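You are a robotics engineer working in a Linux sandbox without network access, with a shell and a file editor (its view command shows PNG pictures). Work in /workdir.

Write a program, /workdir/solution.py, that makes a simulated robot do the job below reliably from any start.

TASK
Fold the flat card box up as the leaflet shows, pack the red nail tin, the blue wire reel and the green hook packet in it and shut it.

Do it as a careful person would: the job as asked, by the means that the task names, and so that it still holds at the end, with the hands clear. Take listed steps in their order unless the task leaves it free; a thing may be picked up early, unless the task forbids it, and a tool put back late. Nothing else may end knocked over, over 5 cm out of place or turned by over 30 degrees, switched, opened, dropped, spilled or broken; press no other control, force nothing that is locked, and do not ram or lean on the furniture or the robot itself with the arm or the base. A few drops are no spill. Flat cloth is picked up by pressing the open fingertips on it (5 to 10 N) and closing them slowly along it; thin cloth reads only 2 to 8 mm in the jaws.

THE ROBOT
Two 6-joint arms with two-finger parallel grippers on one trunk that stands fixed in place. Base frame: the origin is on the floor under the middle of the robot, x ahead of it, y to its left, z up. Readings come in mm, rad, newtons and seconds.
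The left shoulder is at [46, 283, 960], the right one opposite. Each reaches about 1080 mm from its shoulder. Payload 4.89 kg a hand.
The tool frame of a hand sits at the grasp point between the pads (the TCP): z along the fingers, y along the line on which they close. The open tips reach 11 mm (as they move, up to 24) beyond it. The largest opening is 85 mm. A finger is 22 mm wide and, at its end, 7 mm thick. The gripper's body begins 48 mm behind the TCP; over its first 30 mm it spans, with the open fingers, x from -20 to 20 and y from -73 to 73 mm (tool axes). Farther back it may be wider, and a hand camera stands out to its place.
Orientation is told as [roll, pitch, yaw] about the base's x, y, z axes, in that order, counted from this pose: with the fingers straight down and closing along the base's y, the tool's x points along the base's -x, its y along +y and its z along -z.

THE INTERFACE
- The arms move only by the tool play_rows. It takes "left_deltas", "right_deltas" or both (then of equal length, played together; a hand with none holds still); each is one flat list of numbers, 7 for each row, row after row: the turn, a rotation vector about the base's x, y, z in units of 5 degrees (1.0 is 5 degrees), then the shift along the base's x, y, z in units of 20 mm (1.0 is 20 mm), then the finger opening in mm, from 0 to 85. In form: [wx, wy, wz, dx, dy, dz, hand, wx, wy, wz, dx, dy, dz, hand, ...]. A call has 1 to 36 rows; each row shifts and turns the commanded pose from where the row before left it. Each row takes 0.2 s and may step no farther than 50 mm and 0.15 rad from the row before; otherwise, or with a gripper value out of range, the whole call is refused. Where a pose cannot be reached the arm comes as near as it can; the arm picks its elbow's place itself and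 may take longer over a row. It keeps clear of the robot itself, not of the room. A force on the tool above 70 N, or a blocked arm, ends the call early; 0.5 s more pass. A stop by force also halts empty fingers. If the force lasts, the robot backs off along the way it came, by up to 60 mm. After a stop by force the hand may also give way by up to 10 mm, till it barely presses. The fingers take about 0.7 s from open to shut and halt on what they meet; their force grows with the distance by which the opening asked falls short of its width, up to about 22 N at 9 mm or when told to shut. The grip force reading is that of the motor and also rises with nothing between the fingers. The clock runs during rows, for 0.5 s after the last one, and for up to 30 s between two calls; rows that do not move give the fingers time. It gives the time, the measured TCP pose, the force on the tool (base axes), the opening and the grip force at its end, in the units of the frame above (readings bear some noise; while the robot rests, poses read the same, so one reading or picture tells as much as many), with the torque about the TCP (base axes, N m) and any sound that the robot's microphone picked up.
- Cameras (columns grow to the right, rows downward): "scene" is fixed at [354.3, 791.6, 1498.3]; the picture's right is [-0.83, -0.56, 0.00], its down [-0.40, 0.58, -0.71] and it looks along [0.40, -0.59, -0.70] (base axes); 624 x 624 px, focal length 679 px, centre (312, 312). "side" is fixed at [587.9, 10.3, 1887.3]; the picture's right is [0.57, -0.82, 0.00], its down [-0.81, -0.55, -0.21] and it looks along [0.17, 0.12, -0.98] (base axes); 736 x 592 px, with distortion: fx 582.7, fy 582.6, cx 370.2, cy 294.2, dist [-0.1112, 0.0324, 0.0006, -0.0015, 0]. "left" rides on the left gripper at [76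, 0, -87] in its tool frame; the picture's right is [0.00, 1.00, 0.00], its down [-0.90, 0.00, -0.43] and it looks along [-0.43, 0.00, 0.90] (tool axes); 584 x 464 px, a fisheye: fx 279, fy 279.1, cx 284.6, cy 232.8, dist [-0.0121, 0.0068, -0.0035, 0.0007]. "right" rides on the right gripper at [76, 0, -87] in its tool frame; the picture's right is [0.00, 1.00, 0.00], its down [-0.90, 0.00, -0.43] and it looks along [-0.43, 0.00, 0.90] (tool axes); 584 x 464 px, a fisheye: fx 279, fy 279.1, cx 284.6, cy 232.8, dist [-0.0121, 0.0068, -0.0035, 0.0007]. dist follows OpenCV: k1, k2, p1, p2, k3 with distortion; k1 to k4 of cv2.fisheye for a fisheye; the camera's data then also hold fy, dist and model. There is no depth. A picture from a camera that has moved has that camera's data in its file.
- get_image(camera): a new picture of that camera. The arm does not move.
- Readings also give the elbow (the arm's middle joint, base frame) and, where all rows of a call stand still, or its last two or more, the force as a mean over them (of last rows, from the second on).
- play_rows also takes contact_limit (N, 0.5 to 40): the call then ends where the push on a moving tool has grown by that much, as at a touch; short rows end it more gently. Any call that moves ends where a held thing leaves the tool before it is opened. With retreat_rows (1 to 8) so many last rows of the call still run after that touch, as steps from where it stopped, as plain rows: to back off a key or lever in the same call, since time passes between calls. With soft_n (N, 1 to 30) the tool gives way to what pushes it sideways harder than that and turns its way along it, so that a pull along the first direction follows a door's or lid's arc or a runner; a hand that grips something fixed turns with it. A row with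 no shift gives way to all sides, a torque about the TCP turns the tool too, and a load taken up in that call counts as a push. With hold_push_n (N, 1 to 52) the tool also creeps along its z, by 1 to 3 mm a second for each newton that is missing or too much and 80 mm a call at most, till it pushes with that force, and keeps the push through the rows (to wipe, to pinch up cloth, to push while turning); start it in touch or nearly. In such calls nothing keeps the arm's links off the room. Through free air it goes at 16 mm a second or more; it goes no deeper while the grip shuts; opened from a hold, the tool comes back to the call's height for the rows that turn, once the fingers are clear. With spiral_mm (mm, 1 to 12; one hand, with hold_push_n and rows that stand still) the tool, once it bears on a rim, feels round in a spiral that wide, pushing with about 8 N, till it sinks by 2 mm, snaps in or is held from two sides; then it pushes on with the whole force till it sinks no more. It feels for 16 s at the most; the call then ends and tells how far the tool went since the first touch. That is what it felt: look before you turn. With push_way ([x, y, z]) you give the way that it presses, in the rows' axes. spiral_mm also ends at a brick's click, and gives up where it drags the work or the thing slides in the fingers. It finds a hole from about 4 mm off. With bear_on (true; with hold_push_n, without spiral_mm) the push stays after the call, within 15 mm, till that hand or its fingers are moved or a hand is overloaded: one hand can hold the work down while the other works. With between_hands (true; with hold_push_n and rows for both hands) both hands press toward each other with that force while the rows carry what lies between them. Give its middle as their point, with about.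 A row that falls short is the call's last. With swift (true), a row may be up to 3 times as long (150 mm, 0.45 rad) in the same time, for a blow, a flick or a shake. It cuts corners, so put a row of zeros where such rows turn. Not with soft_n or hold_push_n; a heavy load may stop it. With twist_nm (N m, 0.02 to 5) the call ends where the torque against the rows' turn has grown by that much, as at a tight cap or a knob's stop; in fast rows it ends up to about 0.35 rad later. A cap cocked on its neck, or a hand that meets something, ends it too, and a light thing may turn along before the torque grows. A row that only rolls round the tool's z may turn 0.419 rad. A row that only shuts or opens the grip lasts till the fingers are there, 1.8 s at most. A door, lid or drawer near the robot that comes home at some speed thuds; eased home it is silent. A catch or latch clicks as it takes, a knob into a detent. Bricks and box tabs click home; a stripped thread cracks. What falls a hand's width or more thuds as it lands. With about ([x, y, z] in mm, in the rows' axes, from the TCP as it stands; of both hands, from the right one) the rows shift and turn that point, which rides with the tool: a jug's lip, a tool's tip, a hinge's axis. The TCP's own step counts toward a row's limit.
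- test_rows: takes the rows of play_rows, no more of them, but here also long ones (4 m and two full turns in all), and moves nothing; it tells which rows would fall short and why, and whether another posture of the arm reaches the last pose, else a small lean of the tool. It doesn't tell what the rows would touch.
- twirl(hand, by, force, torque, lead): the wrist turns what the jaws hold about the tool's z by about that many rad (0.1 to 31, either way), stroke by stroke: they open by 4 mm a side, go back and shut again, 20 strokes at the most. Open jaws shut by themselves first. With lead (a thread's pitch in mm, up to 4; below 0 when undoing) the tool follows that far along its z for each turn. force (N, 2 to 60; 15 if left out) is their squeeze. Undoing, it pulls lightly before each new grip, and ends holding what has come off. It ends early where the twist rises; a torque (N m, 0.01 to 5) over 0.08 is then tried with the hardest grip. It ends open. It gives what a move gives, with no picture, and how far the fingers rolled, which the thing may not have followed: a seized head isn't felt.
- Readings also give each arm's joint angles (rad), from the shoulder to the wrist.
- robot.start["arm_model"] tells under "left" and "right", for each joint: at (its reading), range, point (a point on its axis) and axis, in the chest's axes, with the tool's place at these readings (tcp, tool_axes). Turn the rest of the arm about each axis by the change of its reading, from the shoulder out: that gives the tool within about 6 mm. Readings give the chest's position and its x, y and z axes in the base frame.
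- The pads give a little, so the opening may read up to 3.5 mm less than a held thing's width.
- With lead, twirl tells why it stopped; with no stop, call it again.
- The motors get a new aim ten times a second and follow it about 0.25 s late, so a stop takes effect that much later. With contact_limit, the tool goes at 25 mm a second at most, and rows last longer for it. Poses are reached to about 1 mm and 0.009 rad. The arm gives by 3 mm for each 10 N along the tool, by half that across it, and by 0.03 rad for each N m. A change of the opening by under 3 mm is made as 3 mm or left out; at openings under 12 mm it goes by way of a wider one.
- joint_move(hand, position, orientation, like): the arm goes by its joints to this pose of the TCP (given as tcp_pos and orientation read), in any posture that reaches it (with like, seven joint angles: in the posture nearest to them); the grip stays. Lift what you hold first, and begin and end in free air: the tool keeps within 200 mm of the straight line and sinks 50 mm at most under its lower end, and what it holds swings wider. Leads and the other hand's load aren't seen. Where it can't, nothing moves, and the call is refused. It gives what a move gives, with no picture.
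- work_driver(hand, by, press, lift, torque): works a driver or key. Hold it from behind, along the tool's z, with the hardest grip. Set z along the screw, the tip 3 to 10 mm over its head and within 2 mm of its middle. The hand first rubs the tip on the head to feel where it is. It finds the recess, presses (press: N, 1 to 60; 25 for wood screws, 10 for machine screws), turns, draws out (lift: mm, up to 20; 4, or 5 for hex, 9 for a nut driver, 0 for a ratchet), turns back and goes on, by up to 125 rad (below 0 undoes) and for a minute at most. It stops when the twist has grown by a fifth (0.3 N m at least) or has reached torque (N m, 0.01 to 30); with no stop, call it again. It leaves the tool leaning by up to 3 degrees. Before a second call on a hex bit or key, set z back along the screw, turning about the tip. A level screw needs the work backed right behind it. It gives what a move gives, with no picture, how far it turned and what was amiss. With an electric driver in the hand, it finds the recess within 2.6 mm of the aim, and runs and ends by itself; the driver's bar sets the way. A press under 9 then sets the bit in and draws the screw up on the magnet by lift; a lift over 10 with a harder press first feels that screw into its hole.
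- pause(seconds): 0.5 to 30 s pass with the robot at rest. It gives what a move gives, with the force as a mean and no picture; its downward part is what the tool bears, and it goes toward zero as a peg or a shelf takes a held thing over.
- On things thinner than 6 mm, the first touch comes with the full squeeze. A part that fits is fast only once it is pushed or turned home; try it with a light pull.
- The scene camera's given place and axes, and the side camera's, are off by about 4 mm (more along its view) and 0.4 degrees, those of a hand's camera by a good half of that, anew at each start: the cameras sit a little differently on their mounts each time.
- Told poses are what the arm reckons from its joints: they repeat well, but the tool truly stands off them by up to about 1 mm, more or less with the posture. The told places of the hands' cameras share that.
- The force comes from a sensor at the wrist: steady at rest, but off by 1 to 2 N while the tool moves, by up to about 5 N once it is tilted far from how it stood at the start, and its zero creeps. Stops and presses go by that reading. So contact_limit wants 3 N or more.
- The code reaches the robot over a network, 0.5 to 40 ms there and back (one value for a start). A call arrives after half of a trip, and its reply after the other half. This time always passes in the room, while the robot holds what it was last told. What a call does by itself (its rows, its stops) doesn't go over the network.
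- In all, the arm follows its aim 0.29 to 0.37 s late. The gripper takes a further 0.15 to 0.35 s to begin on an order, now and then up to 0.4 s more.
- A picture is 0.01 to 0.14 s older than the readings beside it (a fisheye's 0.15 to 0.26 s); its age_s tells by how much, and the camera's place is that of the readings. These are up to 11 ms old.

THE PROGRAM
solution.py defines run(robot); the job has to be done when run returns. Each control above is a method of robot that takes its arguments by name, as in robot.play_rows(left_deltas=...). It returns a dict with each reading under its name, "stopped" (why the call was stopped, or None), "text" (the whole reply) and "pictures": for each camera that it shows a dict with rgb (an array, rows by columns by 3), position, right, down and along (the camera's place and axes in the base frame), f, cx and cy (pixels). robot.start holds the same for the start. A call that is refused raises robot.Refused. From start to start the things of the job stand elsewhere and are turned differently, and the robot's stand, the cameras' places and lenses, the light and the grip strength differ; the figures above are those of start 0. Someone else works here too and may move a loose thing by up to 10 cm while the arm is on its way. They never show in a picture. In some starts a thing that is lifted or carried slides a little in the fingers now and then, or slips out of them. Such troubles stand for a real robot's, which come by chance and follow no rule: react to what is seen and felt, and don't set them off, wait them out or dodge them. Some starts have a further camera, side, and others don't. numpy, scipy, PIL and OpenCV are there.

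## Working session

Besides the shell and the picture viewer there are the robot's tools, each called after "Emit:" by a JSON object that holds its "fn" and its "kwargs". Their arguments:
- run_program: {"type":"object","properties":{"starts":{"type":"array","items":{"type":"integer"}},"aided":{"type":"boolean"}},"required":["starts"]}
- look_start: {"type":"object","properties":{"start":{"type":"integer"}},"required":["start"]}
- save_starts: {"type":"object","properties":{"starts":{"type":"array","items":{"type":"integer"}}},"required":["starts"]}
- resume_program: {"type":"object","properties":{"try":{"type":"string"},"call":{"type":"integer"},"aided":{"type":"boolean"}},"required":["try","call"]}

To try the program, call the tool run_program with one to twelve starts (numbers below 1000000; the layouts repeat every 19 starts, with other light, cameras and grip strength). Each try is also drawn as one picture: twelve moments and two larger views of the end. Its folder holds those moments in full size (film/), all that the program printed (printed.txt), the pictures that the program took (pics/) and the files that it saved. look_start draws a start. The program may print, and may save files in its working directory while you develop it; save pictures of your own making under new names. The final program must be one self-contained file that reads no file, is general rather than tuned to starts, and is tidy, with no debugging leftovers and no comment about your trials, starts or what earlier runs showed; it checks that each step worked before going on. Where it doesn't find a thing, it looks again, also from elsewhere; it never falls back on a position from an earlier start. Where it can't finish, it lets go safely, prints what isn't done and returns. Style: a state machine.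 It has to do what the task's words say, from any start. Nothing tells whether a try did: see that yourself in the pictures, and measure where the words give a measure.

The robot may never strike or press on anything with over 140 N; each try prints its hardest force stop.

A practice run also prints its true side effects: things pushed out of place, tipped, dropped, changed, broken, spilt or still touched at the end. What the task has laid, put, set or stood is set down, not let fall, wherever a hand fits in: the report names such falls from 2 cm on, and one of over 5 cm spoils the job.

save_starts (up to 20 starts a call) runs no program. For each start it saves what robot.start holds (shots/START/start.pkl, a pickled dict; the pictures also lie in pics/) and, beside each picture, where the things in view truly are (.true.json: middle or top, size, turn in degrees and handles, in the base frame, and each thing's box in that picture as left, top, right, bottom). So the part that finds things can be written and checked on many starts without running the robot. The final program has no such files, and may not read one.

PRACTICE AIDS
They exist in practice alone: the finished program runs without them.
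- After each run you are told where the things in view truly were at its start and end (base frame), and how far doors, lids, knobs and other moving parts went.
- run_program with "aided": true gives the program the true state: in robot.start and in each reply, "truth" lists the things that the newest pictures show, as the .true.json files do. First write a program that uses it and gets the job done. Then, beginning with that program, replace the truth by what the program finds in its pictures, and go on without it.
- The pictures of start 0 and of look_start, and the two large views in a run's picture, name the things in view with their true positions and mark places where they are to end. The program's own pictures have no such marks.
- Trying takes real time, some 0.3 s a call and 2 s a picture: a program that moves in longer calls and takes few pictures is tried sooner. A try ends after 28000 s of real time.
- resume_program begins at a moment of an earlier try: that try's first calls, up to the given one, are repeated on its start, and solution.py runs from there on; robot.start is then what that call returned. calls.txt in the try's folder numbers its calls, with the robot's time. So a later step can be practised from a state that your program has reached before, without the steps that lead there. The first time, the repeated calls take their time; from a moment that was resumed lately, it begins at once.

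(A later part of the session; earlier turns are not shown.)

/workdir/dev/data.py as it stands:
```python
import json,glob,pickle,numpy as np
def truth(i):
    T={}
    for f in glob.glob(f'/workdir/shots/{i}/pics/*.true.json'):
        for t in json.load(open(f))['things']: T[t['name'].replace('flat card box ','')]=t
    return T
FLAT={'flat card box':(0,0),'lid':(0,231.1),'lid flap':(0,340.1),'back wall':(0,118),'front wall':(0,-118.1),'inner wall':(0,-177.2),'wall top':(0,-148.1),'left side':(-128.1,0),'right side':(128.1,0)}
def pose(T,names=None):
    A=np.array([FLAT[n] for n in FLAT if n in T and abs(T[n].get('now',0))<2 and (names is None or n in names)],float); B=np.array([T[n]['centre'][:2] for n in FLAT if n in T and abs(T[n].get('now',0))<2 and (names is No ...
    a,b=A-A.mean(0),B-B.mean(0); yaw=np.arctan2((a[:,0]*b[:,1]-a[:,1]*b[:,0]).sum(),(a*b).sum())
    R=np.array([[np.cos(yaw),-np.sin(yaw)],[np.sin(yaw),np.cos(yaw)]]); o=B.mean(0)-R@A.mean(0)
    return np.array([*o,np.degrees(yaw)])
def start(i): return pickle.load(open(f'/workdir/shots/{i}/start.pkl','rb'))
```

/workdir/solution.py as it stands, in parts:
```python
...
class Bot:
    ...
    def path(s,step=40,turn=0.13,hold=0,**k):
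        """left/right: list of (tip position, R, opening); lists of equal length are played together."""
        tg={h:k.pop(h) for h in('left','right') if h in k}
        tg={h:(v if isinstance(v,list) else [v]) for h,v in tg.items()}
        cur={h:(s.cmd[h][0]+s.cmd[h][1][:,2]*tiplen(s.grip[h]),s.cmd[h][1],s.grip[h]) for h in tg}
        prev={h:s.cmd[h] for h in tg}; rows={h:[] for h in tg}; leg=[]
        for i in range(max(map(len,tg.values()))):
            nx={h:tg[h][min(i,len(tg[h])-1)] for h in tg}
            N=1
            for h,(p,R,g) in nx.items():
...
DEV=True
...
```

View /tmp/a.png

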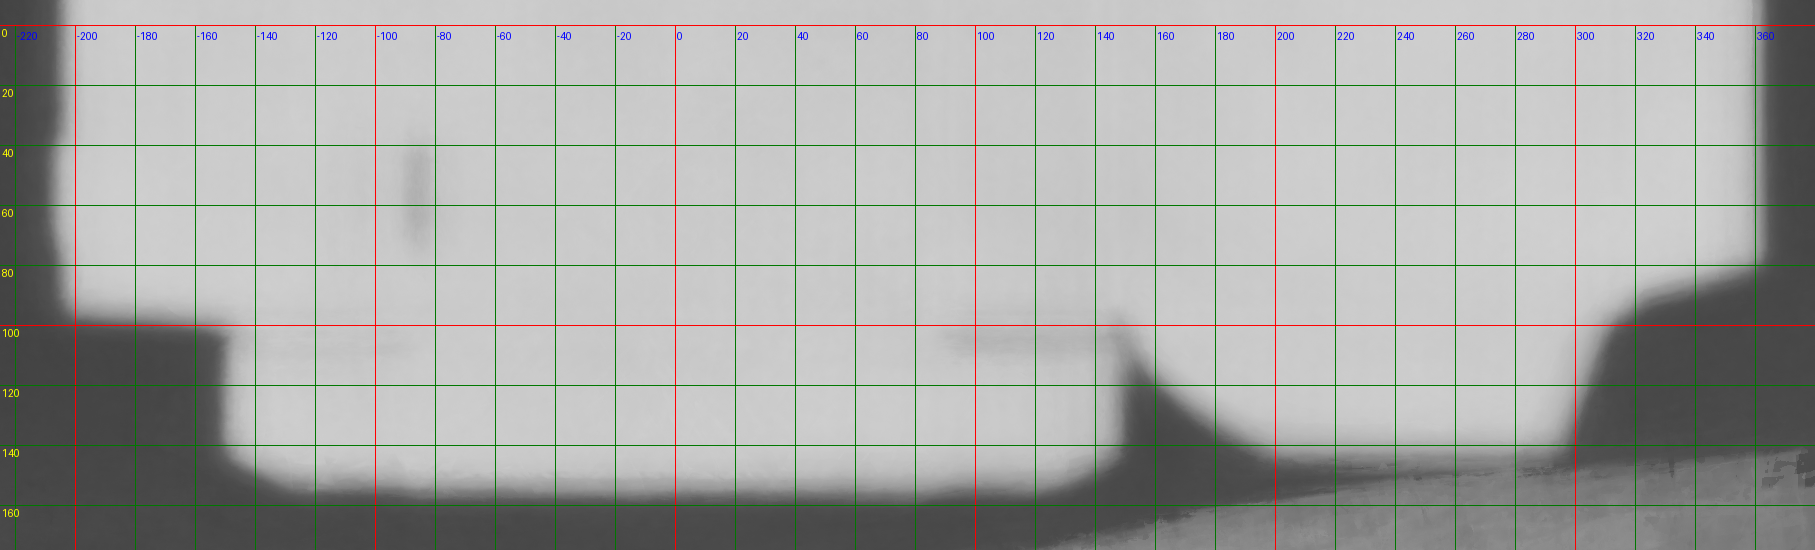

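View /tmp/b.png

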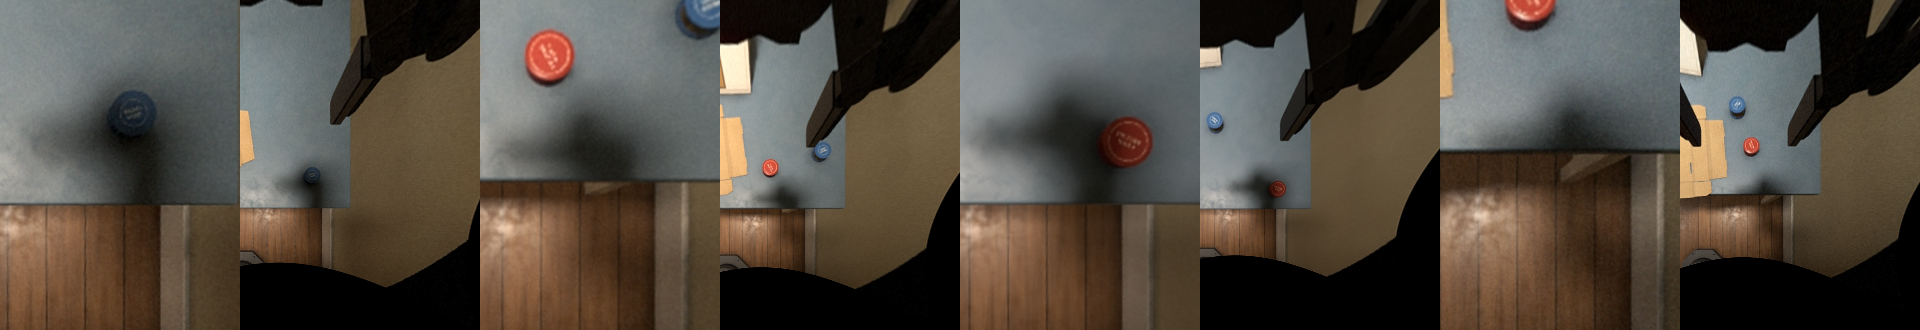

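```bash
mkdir -p /workdir/src && cd /workdir
cat > src/1_geom.py <<'EOF'
"""Fold the flat card box, pack the tin, the reel and the packet in it, and shut it.

Lengths are in mm, angles in degrees, forces in newtons. Most places are given in the box's own
frame: u across the box (away from the robot), v along it (toward the lid), z up from the table.
"""
import re
from collections import Counter, namedtuple

import cv2
import numpy as np
from scipy.optimize import least_squares
from scipy.spatial.transform import Rotation


# ---------------------------------------------------------------- geometry

def vec(*values):
    return np.array(values, float)


U, V, UP = np.eye(3)
TOOL_DOWN = np.diag([-1.0, 1.0, -1.0])


def unit(a):
    return a / (np.linalg.norm(a, axis=-1, keepdims=True) + 1e-9)


def cos_sin(angle):
    return np.cos(np.radians(angle)), np.sin(np.radians(angle))


def rot(axis, angle):
    return Rotation.from_rotvec(axis * np.radians(angle)).as_matrix()


def wrap(angle, period=360):
    return (angle + period / 2) % period - period / 2


def aim(ahead=0, aside=0, spin=0):
    """Tool axes for fingers that point down, tipped toward +u and +v, and spun about themselves."""
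    return rot(U, aside) @ rot(V, -ahead) @ rot(UP, spin) @ TOOL_DOWN


class Frame:
    """An upright frame on the table. With side = -1 its u axis is mirrored."""

    def __init__(self, origin, yaw=0.0, side=1):
        self.origin, self.yaw, self.side = vec(*origin), yaw, side
        self.axes = rot(UP, yaw) @ np.diag([side, 1.0, 1.0])

    def world(self, points):
        return self.origin + np.asarray(points, float) @ self.axes.T

    def local(self, points):
        return (np.asarray(points, float) - self.origin) @ self.axes

    def tool_world(self, tool):
        return self.axes @ tool @ np.diag([1, self.side, 1])

    def tool_local(self, tool):
        return self.axes.T @ tool @ np.diag([1, self.side, 1])

    def moved(self, dx=0, dy=0, turn=0, dz=0):
        return Frame(self.origin + (dx, dy, dz), self.yaw + turn, self.side)


# ---------------------------------------------------------------- the card and the things to pack

TABLE_HEIGHT = 740.0                 # nominal; the survey measures it
CARD = 3.0                           # thickness; the hinges lie in its middle
HALF_U, HALF_V, WALL = 101.5, 91.5, 53.2
EAR_V, EAR_LENGTH = 88.2, 60.0
WALL_TOP, INNER_WALL = 6.6, 51.6
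LID_HALF, LID_LENGTH, WING, FLAP = 97.0, 173.0, 44.0, 45.0
RIM = WALL + CARD                    # height of the finished box
LID_V = HALF_V + WALL
FLAP_V = LID_V + LID_LENGTH

Panel = namedtuple("Panel", "parent hinge outward outline")


def card_panels():
    """The flat blank: each panel's parent, a point on its hinge, the way it extends, and its outline."""
    def strip(parent, v0, v1, half0, half1):
        return Panel(parent, v0 * V, np.sign(v1) * V, [(-half0, v0), (half0, v0), (half1, v1), (-half1, v1)])

    top = -HALF_V - WALL
    end = top - WALL_TOP - INNER_WALL
    panels = {
        "base": strip(None, -HALF_V, HALF_V, HALF_U, HALF_U),
        "front wall": strip("base", -HALF_V, top, HALF_U, HALF_U),
        "wall top": strip("front wall", top, top - WALL_TOP, 99, 99),
        "inner wall": strip("wall top", top - WALL_TOP, end, 97.5, 97.5),
        "back wall": strip("base", HALF_V, LID_V, HALF_U, HALF_U),
        "lid": strip("back wall", LID_V, FLAP_V, LID_HALF, LID_HALF),
        "flap": strip("lid", FLAP_V, FLAP_V + FLAP, 91, 79),
    }
    for name, su in (("far", 1), ("near", -1)):
        def mirrored(outline, sv=1):
            return [(su * u, sv * v) for u, v in outline]
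        rim, tip, edge = HALF_U + WALL, EAR_V + EAR_LENGTH, LID_HALF + WING
        panels[f"{name} side"] = Panel("base", su * HALF_U * U, su * U, mirrored(
            [(HALF_U, -EAR_V), (rim, -EAR_V), (rim, EAR_V), (HALF_U, EAR_V)]))
        for where, sv in (("front", -1), ("back", 1)):
            panels[f"{name} {where} ear"] = Panel(f"{name} side", sv * EAR_V * V, sv * V, mirrored(
                [(104, EAR_V), (rim, EAR_V), (rim, 128), (144, tip), (104, tip)], sv))
        panels[f"{name} wing"] = Panel("lid", su * LID_HALF * U, su * U, mirrored(
            [(LID_HALF, 150), (108, 153), (119, 161), (133, 180), (edge, 202), (edge, 297), (LID_HALF, 311)]))
        panels[f"{name} tab"] = Panel("inner wall", end * V, -V, mirrored(
            [(38, end), (72, end), (71, end - 3), (39, end - 3)]))
    return panels


PANELS = card_panels()


def card_faces(angles):
    """Corners of each panel in the box's frame, with the hinges at these angles (flat if left out)."""
    placed, faces = {None: (np.eye(3), UP * CARD / 2)}, {}
    for name, panel in PANELS.items():
        axes, shift = placed[panel.parent]
        if angles.get(name):
            fold = rot(np.cross(panel.outward, UP), angles[name])
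            axes, shift = axes @ fold, shift + axes @ (panel.hinge - fold @ panel.hinge)
        placed[name] = axes, shift
        faces[name] = np.array(panel.outline) @ axes[:, :2].T + shift
    return faces


def carried_by(name):
    """The panel and all that hang on it."""
    return [name] + [n for child, panel in PANELS.items() if panel.parent == name for n in carried_by(child)]
EOF
cat > src/2_vision.py <<'EOF'


# ---------------------------------------------------------------- seeing

class View:
    """One picture with its camera. `mount` corrects the camera's told place (3 mm, 3 degrees)."""

    def __init__(self, name, picture, mount=np.zeros(6)):
        self.name, self.data = name, picture
        self.rgb = cv2.GaussianBlur(np.asarray(picture["rgb"], np.float32), (0, 0), 0.7)
        self.remount(mount)

    def remount(self, mount):
        told = np.array([self.data[k] for k in ("right", "down", "along")], float).T
        self.position = np.array(self.data["position"], float) + told @ mount[:3]
        self.axes = told @ Rotation.from_rotvec(np.radians(mount[3:])).as_matrix()

    def project(self, points):
        data = self.data
        x, y, z = np.moveaxis((points - self.position) @ self.axes, -1, 0)
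        if data.get("model") == "fisheye":
            r = np.hypot(x, y) + 1e-9
            angle = np.arctan2(r, z)
            scale = angle * np.polyval([*data["dist"][::-1], 1], angle ** 2) / r
            a, b, seen = x * scale, y * scale, angle < 1.0
        else:
            a, b = x / np.maximum(z, 1), y / np.maximum(z, 1)
            k1, k2, p1, p2, k3 = data.get("dist", [0] * 5)
            r2 = np.minimum(a * a + b * b, 9)
            scale, seen = np.polyval([k3, k2, k1, 1], r2), r2 < 1
            a, b = (a * scale + 2 * p1 * a * b + p2 * (r2 + 2 * a * a),
                    b * scale + 2 * p2 * a * b + p1 * (r2 + 2 * b * b))
        pixels = np.stack([data["f"] * a + data["cx"], data.get("fy", data["f"]) * b + data["cy"]], -1)
        return np.where(seen[..., None], pixels - 0.5, -1000.0)

    def colours(self, pixels):
        """Colours at a 2-d array of pixel places; black outside the picture."""
        return cv2.remap(self.rgb, pixels.astype(np.float32), None, cv2.INTER_LINEAR)


def lit(rgb):
    """False on the black gripper, in deep shade and outside the picture."""
    return rgb.max(-1) > 42


def warmth(rgb):
    return (rgb[..., 0] - rgb[..., 2]) / (rgb[..., 0] + rgb[..., 2] + 15)


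def cardness(rgb):
    return np.clip((warmth(rgb) - 0.04) * 8, -1, 1)


def face_normal(corners):
    return unit(np.cross(corners[1] - corners[0], corners[2] - corners[1]))


def first_hit(faces, eye, points):
    """How far the rays from the eye through the points run to the first face, in units of their length."""
    rays, nearest = points - eye, np.full(len(points), np.inf)
    for corners in faces.values():
        normal = face_normal(corners)
        run = (corners[0] - eye) @ normal / (rays @ normal + 1e-12)
        inward = np.cross(normal, np.roll(corners, -1, 0) - corners)
        inside = ((eye + run[:, None] * rays) @ inward.T >= (corners * inward).sum(1)).all(1)
        nearest = np.where(inside & (run > 0), np.minimum(nearest, run), nearest)
    return nearest


class Edges:
    """Points on those edges of a model that an eye can see. `outer` marks the model's outline."""

    def __init__(self, faces, eye, spacing, names=None, thickness=CARD):
        corners = np.vstack(list(faces.values()))
        rows, start = [], 0
        for name, face in faces.items():
            normal = face_normal(face)
            for i in range(len(face) if names is None or name in names else 0):
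                j = (i + 1) % len(face)
                count = max(1, round(np.linalg.norm(face[j] - face[i]) / spacing))
                rows += [(start + i, start + j, (k + 0.5) / count, *normal) for k in range(count)]
            start += len(face)
        rows = np.array(rows)
        first, second, share, normal = rows[:, 0].astype(int), rows[:, 1].astype(int), rows[:, 2:3], rows[:, 3:]
        along = unit(corners[second] - corners[first])
        points = corners[first] + share * (corners[second] - corners[first])
        out = unit(np.cross(along, points - eye))
        out *= np.sign((out * np.cross(along, normal)).sum(1, keepdims=True))
        bulge = out * np.abs((out * normal).sum(1, keepdims=True)) * thickness / 2
        depth = np.linalg.norm(points - eye, axis=1)
        behind = np.minimum(*[(first_hit(faces, eye, points + gap * out) - 1) * depth for gap in (1.5, 4.5)])
        keep = behind > 9
        self.first, self.second, self.share, self.bulge = first[keep], second[keep], share[keep], bulge[keep]
        self.out, self.along, self.outer = out[keep], along[keep], np.isinf(behind[keep])

    def points(self, faces):
        corners = np.vstack(list(faces.values()))
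        return corners[self.first] + self.share * (corners[self.second] - corners[self.first]) + self.bulge

    def profiles(self, view, frame, faces, reach):
        """Each point's pixel, its outward direction in the picture and the colours across it, by half pixels."""
        points = self.points(faces)
        pixels, ahead, out = (view.project(frame.world(points + d)) for d in (0, self.along, self.out))
        normal = unit((ahead - pixels)[:, ::-1] * (1, -1))
        normal *= np.sign((normal * (out - pixels)).sum(1, keepdims=True))
        steps = np.arange(-2 * reach, 2 * reach + 1) / 2
        return pixels, normal, view.colours(pixels[:, None] + steps[:, None] * normal[:, None])


def edge_strength(colours):
    """Relative change of colour over two pixels along profiles; nil next to anything unlit."""
    a, b = colours[:, :-4], colours[:, 4:]
    strength = np.linalg.norm(a - b, axis=-1) / (np.linalg.norm(colours, axis=-1).mean(1, keepdims=True) + 30)
    return strength * lit(a) * lit(b)


def match_edges(view, frame, faces, edges, reach):
    """For each edge point: the picture's strongest edge near it, whether there is one, and if it is in sight."""
    pixels, normal, colours = edges.profiles(view, frame, faces, reach + 2)
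    strength = edge_strength(colours)
    steps = (np.arange(strength.shape[1]) - strength.shape[1] // 2) / 2
    best = (strength * np.exp(-0.5 * (steps / reach) ** 2))[:, 2:-2].argmax(1) + 2
    before, peak, after = (strength[np.arange(len(best)), best + k] for k in (-2, 0, 2))
    offset = steps[best] + np.clip(0.5 * (after - before) / (2 * peak - before - after + 1e-6), -0.7, 0.7)
    in_sight = lit(colours).all(1)
    found = in_sight & (peak > 0.08) & (peak > np.maximum(before, after))
    return pixels + offset[:, None] * normal, normal, found, in_sight


def search(views, faces, frame, tint, shifts, turns, gap):
    """The frame, among these shifts and turns, where the model's outline best parts its tint from the ground."""
    score = np.zeros((len(turns), len(shifts)))
    for view in views:
        edges = Edges(faces, frame.local(view.position), 2.5 * gap)
        points, out = edges.points(faces)[edges.outer], edges.out[edges.outer]
        for k, turn in enumerate(turns if len(points) else []):
            inner, outer = (view.colours(view.project(frame.moved(turn=turn).world(points + d * out) + shifts[:, None]))
                            for d in (-gap, gap))
            score[k] += ((tint(inner) - tint(outer)) * lit(inner) * lit(outer)).sum(1)
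    k, i = np.unravel_index(score.argmax(), score.shape)
    return frame.moved(*shifts[i, :2], turns[k])


def grid(half_x, half_y, step):
    xs, ys = (np.arange(-(half // step), half // step + 1) * step for half in (half_x, half_y))
    return np.array([(x, y, 0) for x in xs for y in ys], float)


def search_card(views, angles, frame, half_x, half_y, half_turn):
    faces = card_faces(angles)
    frame = search(views, faces, frame, cardness, grid(half_x, half_y, 16), np.arange(-half_turn, half_turn + 1, 5), 14)
    frame = search(views, faces, frame, cardness, grid(18, 18, 6), np.arange(-6, 7, 2), 7)
    return search(views, faces, frame, cardness, grid(6, 6, 2), np.arange(-2, 2.1, 0.5), 3.5)


def fit_card(views, angles, frame, mounts=None):
    """Refine the frame and the folded hinges' angles (with `mounts`, also the cameras and the table's height).

    Returns the frame, the angles and the share of the outline in sight that lies on an edge of the pictures.
    """
    hinges = [name for name, angle in angles.items() if abs(angle) > 5]
    cameras = list(mounts or [])
    spread = vec(30, 30, 10, 6 if mounts else 0.01, *[4] * len(hinges), *[2, 2, 2, 0.25, 0.25, 0.25] * len(cameras))

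    def model(x):
        x = x * spread
        for name, mount in zip(cameras, x[4 + len(hinges):].reshape(-1, 6)):
            mounts[name] = mount
        for view in views if mounts else []:
            view.remount(mounts[view.name])
        return frame.moved(*x[:4]), {**angles, **{n: angles[n] + d for n, d in zip(hinges, x[4:])}}

    def misses(x):
        pose, folds = model(x)
        faces = card_faces(folds)
        return np.concatenate([((view.project(pose.world(edges.points(faces))) - pixels) * normal).sum(1)[found & edges.outer]
                               for view, edges, (pixels, normal, found, _) in matches])

    def cost(x):
        miss = misses(x)
        return np.concatenate([np.sign(miss) * np.sqrt(np.log1p((2 * miss / 0.8) ** 2 / 4)), x])

    x = np.zeros(len(spread))
    for reach in (6, 4, 3):
        pose, folds = model(x)
        faces, matches = card_faces(folds), []
        for view in views:
            edges = Edges(faces, pose.local(view.position), 5)
            matches.append((view, edges, match_edges(view, pose, faces, edges, reach)))
        x = least_squares(cost, x, max_nfev=12).x
    in_sight = sum((match[3] & edges.outer).sum() for _, edges, match in matches)
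    return (*model(x), (np.abs(misses(x)) < 1.5).sum() / max(in_sight, 60))
EOF
cat > dev/t1.py <<'EOF'
import sys,time; sys.path.insert(0,'/workdir/dev')
exec(open('/workdir/src/1_geom.py').read()+open('/workdir/src/2_vision.py').read())
from data import truth,start,pose as tpose
np.set_printoptions(precision=2,suppress=True,linewidth=160)
for i in range(19):
    d=start(i); p=tpose(truth(i)); t=time.time()
    views=[View(c,d['pictures'][c]) for c in('left','right')]
    f=search_card(views,{},Frame((800,0,740)),130,300,180); t1=time.time()-t
    m={'left':np.zeros(6),'right':np.zeros(6)}
    g,a,q=fit_card(views,{},f,m)
    print(i,'coarse',vec(*f.origin[:2]-p[:2],wrap(f.yaw-p[2])),'fine',vec(*g.origin-(*p[:2],740),wrap(g.yaw-p[2])),'q %.2f'%q,'t %.1f %.1f'%(t1,time.time()-t-t1),m['left'])
EOF
python3 dev/t1.py
```

```text
0 coarse [-1.13  0.03  0.08] fine [1.87 0.61 0.13 0.03] q 0.95 t 1.8 0.3 [ 0.88  0.29  2.31  0.03 -0.06 -0.26]
1 coarse [  26.29 -157.39 -176.64] fine [  30.21 -156.33   -2.68 -176.51] q 0.42 t 1.7 0.4 [ 0.39  1.25  0.64  0.16  0.17 -0.  ]
2 coarse [ 1.97 -0.98  0.06] fine [ 3.48 -0.68  2.4   0.31] q 0.95 t 1.6 0.2 [ 0.84  0.29  0.27 -0.02 -0.27 -0.24]
3 coarse [ 3.51 -1.28  0.3 ] fine [4.3  0.33 0.84 0.28] q 0.95 t 1.4 0.2 [ 1.21 -0.27  2.62  0.01  0.24  0.07]
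4 coarse [-0.87 -4.68 -0.17] fine [ 3.06 -2.15  1.8   0.34] q 0.96 t 1.4 0.3 [ 2.84  0.83  1.52 -0.12 -0.01 -0.2 ]
5 coarse [-1.01  2.97  0.32] fine [-0.18  0.55 -0.68  0.08] q 0.93 t 1.3 0.2 [ 0.73 -0.25 -0.78 -0.12 -0.22  0.12]
6 coarse [-1.45 -3.03 -0.21] fine [ 2.56 -3.21  3.64  0.07] q 0.96 t 1.2 0.2 [-0.4  -0.13 -0.21 -0.18 -0.11 -0.19]
7 coarse [2.26 0.77 0.54] fine [ 5.85  2.15 -2.29  0.42] q 0.98 t 1.2 0.2 [ 0.94 -0.34  1.36 -0.19  0.03  0.09]
8 coarse [-4.08 -8.16 -0.36] fine [ 3.08  1.43 -3.79  0.12] q 0.93 t 1.2 0.2 [ 1.03 -1.5   1.1  -0.22 -0.27 -0.03]
9 coarse [-0.27  3.8  -0.16] fine [ 2.63 -0.23 -1.83  0.12] q 0.98 t 1.3 0.3 [-0.5   0.2   0.95  0.06 -0.3  -0.36]
10 coarse [-2.58  0.3  -0.45] fine [ 5.39  2.02 -1.87  0.14] q 0.99 t 1.8 0.3 [ 0.85  0.06  1.17 -0.47 -0.   -0.12]
11 coarse [ 2.93  3.01 -0.24] fine [2.48 1.34 0.27 0.34] q 0.98 t 1.3 0.2 [ 1.72  1.12 -0.13  0.22 -0.32 -0.2 ]
12 coarse [-1.98 -0.04  0.28] fine [-0.18  0.29 -0.19  0.46] q 0.98 t 1.7 0.3 [ 0.25  0.36  3.07 -0.14 -0.23 -0.19]
13 coarse [-1.12 -0.8  -0.07] fine [ 0.49 -2.1   2.83  0.23] q 0.91 t 1.6 0.2 [ 1.06  0.86  0.18 -0.1  -0.4  -0.27]
14 coarse [-3.01 -0.68  0.08] fine [ 0.18 -2.43 -1.33  0.15] q 0.96 t 1.2 0.2 [-0.7  -1.92 -0.15 -0.33 -0.16  0.09]
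15 coarse [0.32 2.07 0.12] fine [ 3.49 -1.41 -2.22  0.47] q 0.96 t 1.3 0.3 [ 1.29  0.44 -0.93  0.04 -0.34 -0.17]
16 coarse [ 5.13  1.44 -0.07] fine [ 1.6   1.77  1.28 -0.08] q 0.94 t 1.2 0.2 [-0.44  0.2   2.07 -0.19 -0.04 -0.  ]
17 coarse [-2.07  2.44  0.13] fine [-0.74  2.25  1.03  0.4 ] q 0.97 t 1.6 0.3 [ 1.54  0.04  1.09 -0.   -0.17 -0.05]
18 coarse [ 0.31 -1.03  0.5 ] fine [1.8  0.32 1.35 0.39] q 0.97 t 1.7 0.4 [ 0.65  1.23  2.59 -0.04 -0.18  0.02]
```

```bash
cd /workdir && cat > dev/t2.py <<'EOF'
import sys,time; sys.path.insert(0,'/workdir/dev')
exec(open('/workdir/src/1_geom.py').read()+open('/workdir/src/2_vision.py').read())
from data import truth,start,pose as tpose
from collections import defaultdict
np.set_printoptions(precision=2,suppress=True,linewidth=160)
faces=card_faces({}); names=[(n,i) for n,f in faces.items() for i in range(len(f))]
R=defaultdict(list)
for i in range(19):
    if i in(1,16): continue
    d=start(i); p=tpose(truth(i)); f=Frame((*p[:2],740),p[2])
    for c in('left','right','scene','side'):
        v=View(c,d['pictures'][c]); e=Edges(faces,f.local(v.position),5)
        px,n,found,_=match_edges(v,f,faces,e,4); P=e.points(faces)
        q=v.project(f.world(P)); flat=unit(np.cross(e.along,UP)); flat*=np.sign((flat*e.out).sum(1))[:,None]
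        k=((v.project(f.world(P+flat))-q)*n).sum(1); r=((px-q)*n).sum(1)/k
        for j in set(e.first[found&e.outer]):
            s=found&e.outer&(e.first==j)
            if s.sum()>2: R[names[j],c in('left','right')].append(np.median(r[s]))
for j in names:
    if (j,True) in R: print(j,faces[j[0]][j[1]][:2],*['%5.1f +-%.1f (%d)'%(np.median(R[j,h]),np.std(R[j,h])/len(R[j,h])**.5,len(R[j,h])) for h in(True,False) if R[j,h]])
i=10; d=start(i); p=tpose(truth(i)); f=Frame((*p[:2],740),p[2]); v=View('left',d['pictures']['left']); e=Edges(faces,f.local(v.position),5)
im=cv2.resize(d['pictures']['left']['rgb'],None,fx=5,fy=5,interpolation=cv2.INTER_CUBIC); q=(v.project(f.world(e.points(faces)))+.5)*5
px,n,found,_=match_edges(v,f,faces,e,4)
for a in q[e.outer]: cv2.circle(im,tuple(a.astype(int)),2,(255,0,0),-1)
for a in (px[found&e.outer]+.5)*5: cv2.circle(im,tuple(a.astype(int)),2,(0,255,0),-1)
q=q[q[:,0]>0]; lo=np.maximum(q.min(0).astype(int)-30,0); hi=q.max(0).astype(int)+30
cv2.imwrite('/tmp/a.png',im[lo[1]:hi[1],lo[0]:hi[0]][::-1,::-1,::-1])
EOF
python3 dev/t2.py
```

```text
('inner wall', 1) [  97.5 -151.3]  -1.1 +-0.5 (27)  -0.5 +-0.9 (28)
('inner wall', 2) [  97.5 -202.9]  -1.2 +-0.6 (34)  -0.7 +-1.0 (32)
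('inner wall', 3) [ -97.5 -202.9]  -1.1 +-0.4 (34)   0.0 +-0.8 (30)
('lid', 1) [ 97.  144.7]   1.3 +-1.2 (16)  -0.8 +-0.0 (1)
('lid', 2) [ 97.  317.7]   1.3 +-2.4 (7)
('flap', 1) [ 91.  317.7]   1.2 +-0.7 (30)   2.0 +-0.8 (32)
('flap', 2) [ 79.  362.7]   0.6 +-0.7 (28)  -0.7 +-0.8 (31)
('flap', 3) [-79.  362.7]   1.4 +-0.4 (25)   0.8 +-0.9 (25)
('far side', 1) [154.7 -88.2]  -1.7 +-0.6 (30)  -0.5 +-0.8 (32)
('far front ear', 1) [154.7 -88.2]  -3.8 +-0.7 (20)  -2.3 +-0.9 (28)
('far front ear', 2) [ 154.7 -128. ]  -2.9 +-0.6 (20)  -1.1 +-0.8 (27)
('far front ear', 3) [ 144.  -148.2]  -0.9 +-0.6 (25)  -0.2 +-0.9 (29)
('far back ear', 1) [154.7  88.2]  -2.8 +-0.7 (26)  -1.5 +-0.8 (29)
('far back ear', 2) [154.7 128. ]  -1.6 +-0.7 (28)  -1.3 +-0.8 (29)
('far back ear', 3) [144.  148.2]   0.1 +-0.8 (30)  -0.2 +-0.7 (31)
('far wing', 1) [108. 153.]  -1.9 +-0.5 (29)  -0.4 +-0.8 (27)
('far wing', 2) [119. 161.]  -1.5 +-0.5 (30)  -0.4 +-0.8 (26)
('far wing', 3) [133. 180.]  -0.4 +-0.5 (28)   0.6 +-0.8 (28)
('far wing', 4) [141. 202.]   0.5 +-0.6 (30)   1.4 +-0.8 (32)
('far wing', 5) [141. 297.]  -0.5 +-1.1 (30)  -0.8 +-0.7 (28)
('far tab', 2) [  71.  -205.9]  -1.3 +-0.7 (30)  -0.6 +-1.1 (27)
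('near side', 1) [-154.7  -88.2]  -0.6 +-0.4 (34)   0.8 +-0.8 (30)
('near front ear', 1) [-154.7  -88.2]  -2.3 +-0.4 (33)  -0.3 +-0.8 (26)
('near front ear', 2) [-154.7 -128. ]  -2.1 +-0.5 (31)  -0.7 +-0.9 (27)
('near front ear', 3) [-144.  -148.2]  -1.2 +-0.6 (34)  -0.7 +-0.9 (29)
('near back ear', 1) [-154.7   88.2]  -2.0 +-0.4 (33)  -0.2 +-0.9 (23)
('near back ear', 2) [-154.7  128. ]  -1.2 +-0.3 (32)  -1.7 +-0.8 (22)
('near back ear', 3) [-144.   148.2]  -0.1 +-0.5 (33)  -0.7 +-0.7 (28)
('near wing', 1) [-108.  153.]  -2.1 +-0.5 (26)  -0.8 +-0.8 (26)
('near wing', 2) [-119.  161.]  -2.5 +-0.6 (33)  -2.5 +-0.9 (23)
('near wing', 3) [-133.  180.]  -1.0 +-0.5 (31)  -1.8 +-0.9 (24)
('near wing', 4) [-141.  202.]   0.7 +-0.4 (29)   1.6 +-0.8 (25)
('near wing', 5) [-141.  297.]  -0.9 +-0.6 (24)  -1.1 +-0.9 (23)
('near tab', 2) [ -71.  -205.9]  -1.6 +-0.6 (33)  -0.7 +-0.9 (28)/workdir/dev/t2.py:15: RuntimeWarning: invalid value encountered in divide
  k=((v.project(f.world(P+flat))-q)*n).sum(1); r=((px-q)*n).sum(1)/k
```

View /tmp/a.png

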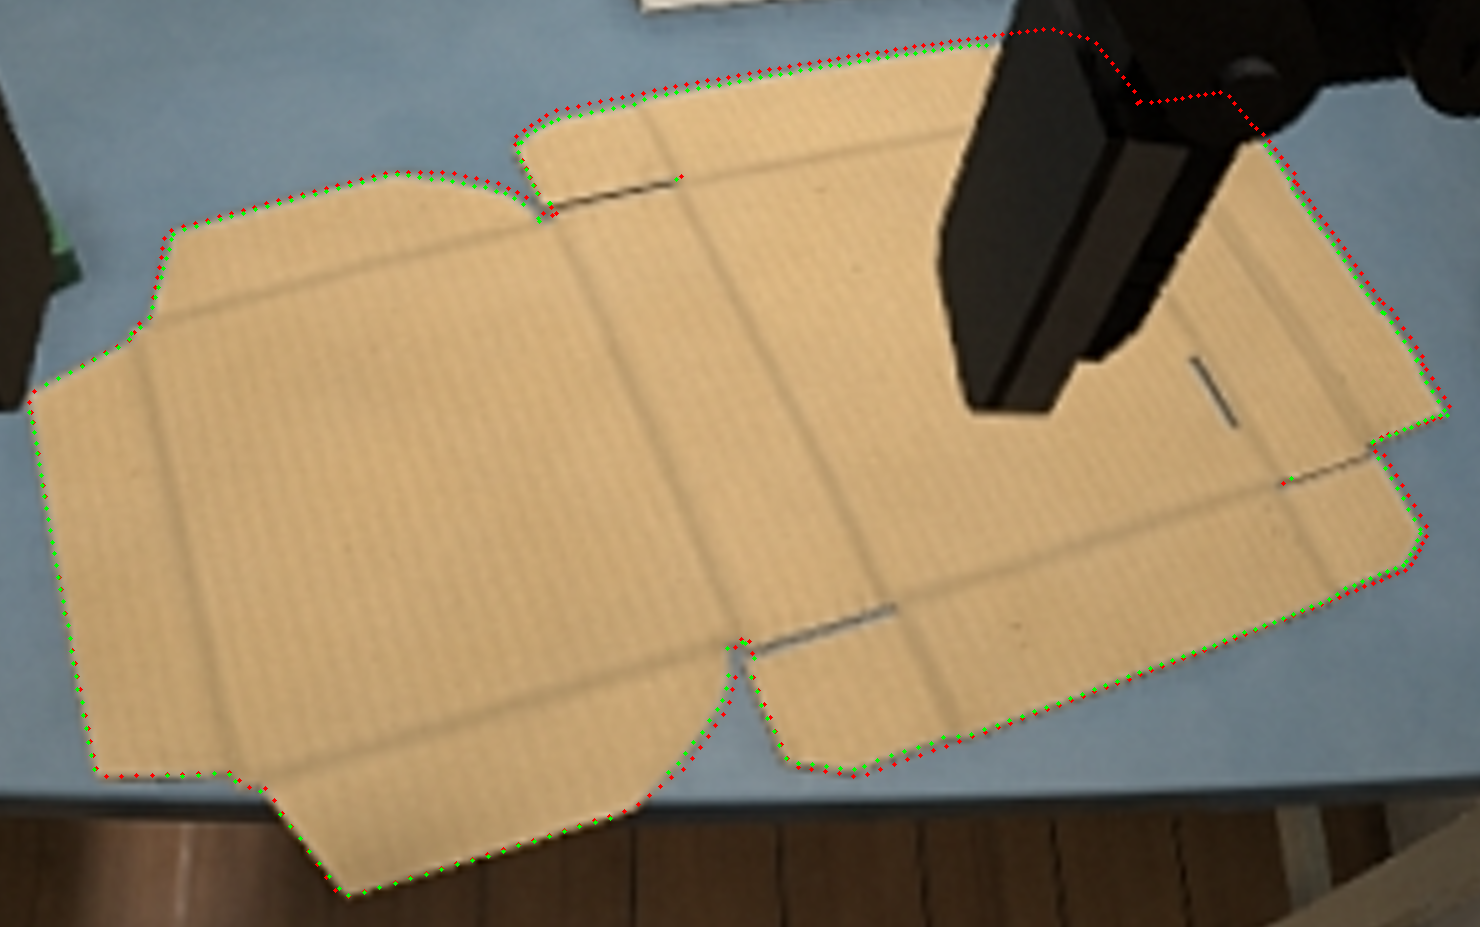

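```bash
cd /workdir && cat runs/*/log.txt | grep note | sed 's/^\[[0-9]*\] *//; s/[0-9.]\+/N/g' | sort | uniq -c | sort -rn | cut -c1-330 | head -20; cat dev/geo.py | head -50
```

```text
     33 note ['stops so far: N, the hardest at N N']
     18 note None ['right_still pressing with: N']
      3 note ['stopped in row N (right hand): the held thing left the tool; the commanded pose is now the measured one']
      3 note ['stopped in row N (left hand): the held thing left the tool; the commanded pose is now the measured one']
      3 note ['stopped in row N (left hand): the force on the tool passed its limit at N N (the readings are from after the ']
      2 note ['stopped in row N (left hand): the force on the tool passed its limit at N N (the readings are from after the']
      2 note ['heard: click, click']
      1 note stopped in row N (right hand): the force on the tool changed by as much as was asked; the commanded pose now lies on the row's line, as far along as the tool got ["stopped in row N (right hand): the force on the tool changed by as much as was asked; the commanded pose now lies on the row's line, as far along as the 
      1 note stopped in row N (left hand): the force on the tool changed by as much as was asked; the commanded pose now lies on the row's line, as far along as the tool got ['right_still pressing with: N', "stopped in row N (left hand): the force on the tool changed by as much as was asked; the commanded pose now lies on the ro
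      1 note stopped in row N (left hand): the force on the tool changed by as much as was asked; the commanded pose now lies on the row's line, as far along as the tool got ["stopped in row N (left hand): the force on the tool changed by as much as was asked; the commanded pose now lies on the row's line, as far along as the to
      1 note ['stops so far: N, the hardest at N N', 'stopped in row N (right hand): the force on the tool passed its limit at N N (the readings are from after the']
      1 note ['stops so far: N, the hardest at N N', 'stopped in row N (left hand): the held thing left the tool; the commanded pose is now the measured one']
      1 note ['stopped in row N (right hand): the force on the tool passed its limit at N N (the readings are from after the']
      1 note ['right hand out of reach, approached as far as the arm can: row N (row N: joint N at its end (N is at the shoul']
      1 note ['left hand out of reach, approached as far as the arm can: row N (row N: the arm would meet the other arm; shor']
      1 note ['left hand out of reach, approached as far as the arm can: row N (row N: the arm would meet the other arm; sh']
      1 note ['left hand out of reach, approached as far as the arm can: row N (row N: joint N at its end (N is at the should']
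      1 note ['left hand out of reach, approached as far as the arm can: row N (row N: joint N at its end (N is at the shou']
import numpy as np, cv2
from kin import *
def tiplen(w): return 11+np.sqrt(57.5**2-(37-(85.3-w)/2)**2)-44
def seg(a,b,r,st=12):
    n=max(2,int(np.linalg.norm(np.array(b,float)-a)/st)+1); return [(*p,r) for p in np.linspace(a,b,n)]
def hand_spheres(w):
    t=tiplen(w); S=[]
    for s in(-1,1):
        for x in(-7.5,0,7.5): S+=seg((x,s*(w/2+3.5),t-3.5),(x,s*(w/2+3.5),t-37),3.5,5)
        S+=seg((0,s*(w/2+10),t-20),(0,s*(w/2+12),t-45),7,5)
        for x in(-11,11):
            S+=seg((x,s*(w/2+12),t-45),(x,s*13,-80),8,8)
        ky=46+(w/85)*17
        S+=seg((0,s*(w/2+14),t-45),(0,s*ky,t-80),10,8)+seg((0,s*ky,t-80),(0,s*32,-88),10,8)
    S+=seg((0,0,-88),(0,0,-142),39)+[(0,0,-66,20),(0,18,-66,20),(0,-18,-66,20)]
    S+=[(76,0,-100,27)]+seg((38,0,-125),(76,0,-110),10)
    return np.array(S)
def arm_spheres(h,p,R,w,q=None):
    q,e=K[h].ik(p,R,q); t,Rc,P,A=K[h].fk(q)
    H=hand_spheres(w); H[:,:3]=H[:,:3]@R.T+p
    W2=p-242*R[:,2]
    S=seg(p-150*R[:,2],W2-15*R[:,2],42)
    w1=P[4]; d=(W2-w1)/np.linalg.norm(W2-w1)
    S+=seg(W2,w1-15*d,42)
    d=(w1-P[3])/np.linalg.norm(w1-P[3]); S+=seg(w1,P[3]-15*d,42)+seg(P[3],P[2],42,25)
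    return H,np.array(S),q,e
def gap(A,B):
    return (np.linalg.norm(A[:,None,:3]-B[None,:,:3],axis=2)-A[:,None,3]-B[None,:,3]).min()
def check(tag,**k):
    """k: hand=(tip,R,w) in base frame"""
    out={}; msg=tag+':'
    for h,(tip,R,w) in k.items():
        H,S,q,e=arm_spheres(h,np.array(tip)-R[:,2]*tiplen(w),R,w); out[h]=np.vstack([H,S])
        msg+=f' {h} err {e:.3f} elbow {q[2]:.2f} w2 {q[4]:.2f} w3 {q[5]:.2f} low {(out[h][:,2]-out[h][:,3])[H.shape[0]-30:].min()-740:.0f};'
    if len(out)==2: msg+=f' GAP {gap(out["left"],out["right"]):.0f}'
    print(msg); return out
def aim(fwd=0,side=0,spin=0):
    """tool leaning so that it points fwd degrees to +u and side degrees to +v"""
    return rot('x',side)@rot('y',-fwd)@rot('z',spin)@R0
```

```bash
cd /workdir && cat >> src/1_geom.py <<'EOF'


def redness(rgb):
    return (rgb[..., 0] - rgb[..., 1]) / (rgb[..., 0] + rgb[..., 1] + 15)


def blueness(rgb):
    return (rgb[..., 2] - rgb[..., 0]) / (rgb[..., 2] + rgb[..., 0] + 15)


def greenness(rgb):
    rest = (rgb[..., 0] + rgb[..., 2]) / 2
    return (rgb[..., 1] - rest) / (rgb[..., 1] + rest + 15)


# `contrast` is the least by which its tint stands out; `spot` is its place in the box.
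Item = namedtuple("Item", "name tint contrast length width spot")
ITEM_HEIGHT = 22.0
ITEMS = [
    Item("red nail tin", redness, 0.12, 51, 51, (-53, -10)),
    Item("blue wire reel", blueness, 0.04, 52, 52, (53, -10)),
    Item("green hook packet", greenness, 0.05, 75, 48, (0, 46)),
]


def is_round(item):
    return item.length == item.width


def item_radius(item):
    return item.width / 2 if is_round(item) else np.hypot(item.length, item.width) / 2


def item_faces(item):
    """The item as three level slices."""
    if is_round(item):
        outline = np.array([cos_sin(a) for a in range(0, 360, 20)]) * item.width / 2
    else:
        outline = np.array([(-1, -1), (1, -1), (1, 1), (-1, 1)]) * (item.length / 2, item.width / 2)
    return {z: np.column_stack([outline, np.full(len(outline), z)]) for z in (2, ITEM_HEIGHT / 2, ITEM_HEIGHT)}
EOF
python3 - <<'EOF'
s=open('/workdir/src/1_geom.py').read()
s=s.replace("[(104, EAR_V), (rim, EAR_V), (rim, 128), (144, tip), (104, tip)]","[(104, EAR_V), (153, EAR_V), (153, 129), (143, tip), (104, tip)]")
s=s.replace("[(LID_HALF, 150), (108, 153), (119, 161), (133, 180), (edge, 202), (edge, 297), (LID_HALF, 311)]","[(LID_HALF, 150), (108, 154), (119, 163), (133, 181), (edge, 203), (edge, 297), (LID_HALF, 311)]")
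s=s.replace("97.0, 173.0, 44.0, 45.0","97.0, 173.0, 45.0, 45.0").replace("91, 79","92, 80.5").replace("97.5, 97.5","97, 97")
open('/workdir/src/1_geom.py','w').write(s)
s=open('/workdir/src/2_vision.py').read()
s=s.replace('''def warmth(rgb):
    return (rgb[..., 0] - rgb[..., 2]) / (rgb[..., 0] + rgb[..., 2] + 15)


def cardness(rgb):
    return np.clip((warmth(rgb) - 0.04) * 8, -1, 1)''','''def cardness(rgb):
    return np.clip(-8 * (blueness(rgb) + 0.04), -1, 1)''')
s=s.replace('''        return cv2.remap(self.rgb, pixels.astype(np.float32), None, cv2.INTER_LINEAR)
''','''        return cv2.remap(self.rgb, pixels.astype(np.float32), None, cv2.INTER_LINEAR)

    def plan(self, frame, us, vs, z=0):
        """The picture laid on a level plane: a row for each u, a column for each v."""
        return self.colours(self.project(frame.world(np.stack(np.broadcast_arrays(us[:, None], vs, z), -1))))
''')
s+='''

def hinge_angle(views, angles, frame, name, trials):
    """The trial angle at which the edges of the panel, and of what it carries, show best; and how well."""
    scores = []
    for angle in trials:
        faces, score = card_faces({**angles, name: angle}), 0.0
        for view in views:
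            edges = Edges(faces, frame.local(view.position), 4, carried_by(name))
            if len(edges.share):
                colours = edges.profiles(view, frame, faces, 4)[2]
                strength = edge_strength(colours)[:, 4:-4].max(1)
                score += ((np.minimum(strength, 0.2) / 0.2 - 0.4) * lit(colours).all(1)).sum()
        scores.append(score)
    scores = np.array(scores)
    best = scores.argmax()
    near = (np.abs(np.array(trials) - trials[best]) <= 6) & (scores >= scores[best] - 0.15 * abs(scores[best]))
    return float(np.mean(np.array(trials)[near])), scores[best]


# The frame's origin lies on the table's front edge; `right` and `left` are the v of its ends.
Table = namedtuple("Table", "frame right left")


def find_table(views, card):
    """The front edge and the ends of the blue table that the card lies on."""
    def blue(frame, us, vs):
        plans = np.array([view.plan(frame, us, vs) for view in views])
        return (np.clip(blueness(plans), -0.15, 0.1) * lit(plans)).sum(0) / (lit(plans).sum(0) + 1e-3)

    def rise(profile):
        return profile[4:] - profile[:-4]

    us, vs, trials = np.arange(-320.0, 0), np.arange(-540.0, 541, 6), []
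    for yaw in np.arange(-8, 8.1, 0.5):
        frame = Frame((card.origin[0], 0, card.origin[2]), yaw)
        steps = rise(blue(frame, us, vs).mean(1))
        trials.append((steps.max(), yaw, frame.world((us[steps.argmax() + 2], 0, 0))))
    strength, yaw, origin = max(trials, key=lambda trial: trial[0])
    if strength < 0.04:
        return None
    frame, vs = Frame(origin, yaw), np.arange(-900.0, 901, 3)
    steps = rise(blue(frame, np.arange(10.0, 200, 5), vs).mean(0))
    vs = vs[2:-2]
    on_table = np.cumsum(blue(frame, np.arange(10.0, 330, 5), vs).mean(0) + 0.01)
    right, left = on_table[vs < 0].argmin(), np.where(vs > 0, on_table, -np.inf).argmax()
    return Table(frame, vs[right], vs[left])


def spot_item(views, item, table):
    """Where on the table the item's tint stands out most against all that is round it, or None."""
    step = 3
    us, vs = np.arange(-69.0, 520, step), np.arange(table.right - 60, table.left + 60, step)
    places = table.frame.world(np.stack(np.broadcast_arrays(us[:, None], vs, 16), -1))
    total, weights = 0, 0
    for view in views:
        rgb = view.plan(table.frame, us, vs, 16)
        seen, tint = lit(rgb).astype(np.float32), item.tint(rgb)

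        def mean(size):
            cover = cv2.blur(seen, (size, size))
            return cv2.blur(tint * seen, (size, size)) / (cover + 1e-3), cover > 0.7

        (inner, inner_seen), (outer, outer_seen) = mean(11), mean(5)
        ring = [tuple(np.round(vec(*cos_sin(a)) * (item_radius(item) + 30) / step).astype(int)) for a in range(0, 360, 45)]
        around = np.array([np.roll(np.where(outer_seen, outer, -1), shift, (0, 1)) for shift in ring])
        distance = np.linalg.norm(places - view.position, axis=-1)
        weight = inner_seen * ((around > -1).sum(0) >= 6) * ((view.position[2] - places[..., 2]) / distance) ** 6
        total, weights = total + weight * (inner - around.max(0)), weights + weight
    score = total / (weights + 0.02) * ((us > 0)[:, None] & (vs > table.right) & (vs < table.left))
    if score.max() < item.contrast:
        return None
    best = np.unravel_index(score.argmax(), score.shape)
    blob = (np.linalg.norm(places - places[best], axis=-1) < 30) & (score > 0.7 * score.max())
    return Frame((*places[blob].mean(0)[:2], table.frame.origin[2]))


def outline_item(views, item, frame):
    """The item's exact place and turn, from close pictures and a rough place."""
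    faces = item_faces(item)
    stages = ((15, 3, np.arange(-90, 90, 10), 5), (4, 1, np.arange(-10, 11, 2), 2.5))
    for half, step, turns, gap in stages:
        frame = search(views, faces, frame, item.tint, grid(half, half, step), [0] if is_round(item) else turns, gap)
    return frame
'''
s=s.replace("""    frame, vs = Frame(origin, yaw), np.arange(-900.0, 901, 3)
    steps = rise(blue(frame, np.arange(10.0, 200, 5), vs).mean(0))
    vs = vs[2:-2]
""","""    frame, vs = Frame(origin, yaw), np.arange(-900.0, 901, 3)
""")
open('/workdir/src/2_vision.py','w').write(s)
EOF
cat > src/3_arms.py <<'EOF'


# ---------------------------------------------------------------- moving

class Setback(Exception):
    """A step did not go as it should."""


class Slipped(Setback):
    """A carried thing has left the fingers."""


# Where the fingertips are (the middle between them), the tool's axes, and how far apart they stand.
Pose = namedtuple("Pose", "tip tool opening", defaults=[0.0])
HANDS = ("left", "right")
FINGER_HALF_WIDTH, FINGER_THICKNESS, WIDE_OPEN = 11.0, 7.0, 85.0


def tip_reach(opening):
    """How far the fingertips stand beyond the tool's point: they swing forward as they close."""
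    return np.sqrt(57.5 ** 2 - (opening / 2 - 5.65) ** 2) - 33


class Arms:
    """Both arms, moved by their fingertips in the frame `self.frame`."""

    def __init__(self, robot):
        self.robot, self.reply = robot, robot.start
        self.frame = Frame((0, 0, TABLE_HEIGHT))
        self.aims, self.carrying, self.heard = {}, False, ""
        self.openings = {hand: min(self.width(hand), WIDE_OPEN) for hand in HANDS}
        self.mounts = {hand: np.zeros(6) for hand in HANDS}
        for hand in HANDS:
            self.sync(hand)

    def call(self, control, **arguments):
        try:
            self.reply = getattr(self.robot, control)(**arguments)
        except self.robot.Refused as refusal:
            raise Setback(f"a move was refused: {refusal}")
        self.heard += " ".join(re.findall(r"heard:.*", self.reply["text"]))

    def wait(self, seconds):
        self.call("pause", seconds=seconds)

    def view(self, camera):
        picture = self.robot.get_image(camera=camera)["pictures"][camera]
        return View(camera, picture, self.mounts.get(camera, np.zeros(6)))

    def width(self, hand):
        return max(self.reply[f"{hand}_width"], 0.0)

    def measured(self, hand):
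        tool = Rotation.from_euler("xyz", self.reply[f"{hand}_orientation"]).as_matrix() @ TOOL_DOWN
        return vec(*self.reply[f"{hand}_tcp_pos"]), tool

    def sync(self, hand):
        self.aims[hand] = self.measured(hand)

    def at(self, hand):
        point, tool = self.measured(hand)
        tip = self.frame.local(point + tool[:, 2] * tip_reach(self.width(hand)))
        return Pose(tip, self.frame.tool_local(tool), self.openings[hand])

    def rows(self, routes, step, jaws):
        """Rows for the hands' routes, played leg by leg together; and for each row, its leg."""
        rows, legs = {hand: [] for hand in routes}, []
        for leg in range(max(map(len, routes.values()))):
            ends, count = {}, 1
            for hand, route in routes.items():
                pose = route[min(leg, len(route) - 1)]
                point, tool = self.aims[hand]
                tip, opening = point + tool[:, 2] * tip_reach(self.openings[hand]), self.openings[hand]
                shift = self.frame.world(pose.tip) - tip
                turn = Rotation.from_matrix(self.frame.tool_world(pose.tool) @ tool.T).as_rotvec()
                ends[hand] = tip, tool, opening, shift, turn, pose.opening
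                count = max(count, np.linalg.norm(shift) / step, np.linalg.norm(turn) / 0.13)
            count = int(np.ceil(count - 1e-6))
            legs += [leg] * count
            for hand, (tip, tool, opening, shift, turn, last_opening) in ends.items():
                for share in np.arange(1, count + 1) / count:
                    axes = Rotation.from_rotvec(share * turn).as_matrix() @ tool
                    point = tip + share * shift - axes[:, 2] * tip_reach(opening + share * (last_opening - opening))
                    rows[hand].append([*(np.degrees(turn) / count / 5), *((point - self.aims[hand][0]) / 20),
                                       last_opening if jaws is None else jaws])
                    self.aims[hand] = point, axes
                self.openings[hand] = last_opening
        return rows, legs

    def move(self, routes, step=35, settle=0, jaws=None, push=None, **options):
        """Play the routes, `step` mm a row at most, and then `settle` still rows. True if it ended at a touch.

        `jaws` is an opening to ask for instead of the poses' own; `push` is a force to keep up.
        """
        rows, legs = self.rows(routes, step, jaws)
        if push is not None:
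            options.update(hold_push_n=float(np.linalg.norm(push)), push_way=(self.frame.axes @ unit(push)).tolist())
        for hand in rows:
            rows[hand] += [[0] * 6 + rows[hand][-1][6:]] * settle
        for first in range(0, len(legs) + settle, 36):
            deltas = {f"{hand}_deltas": [float(x) for row in rows[hand][first:first + 36] for x in row] for hand in rows}
            self.call("play_rows", **deltas, **options)
            stopped, short = self.reply["stopped"], "out of reach" in self.reply["text"]
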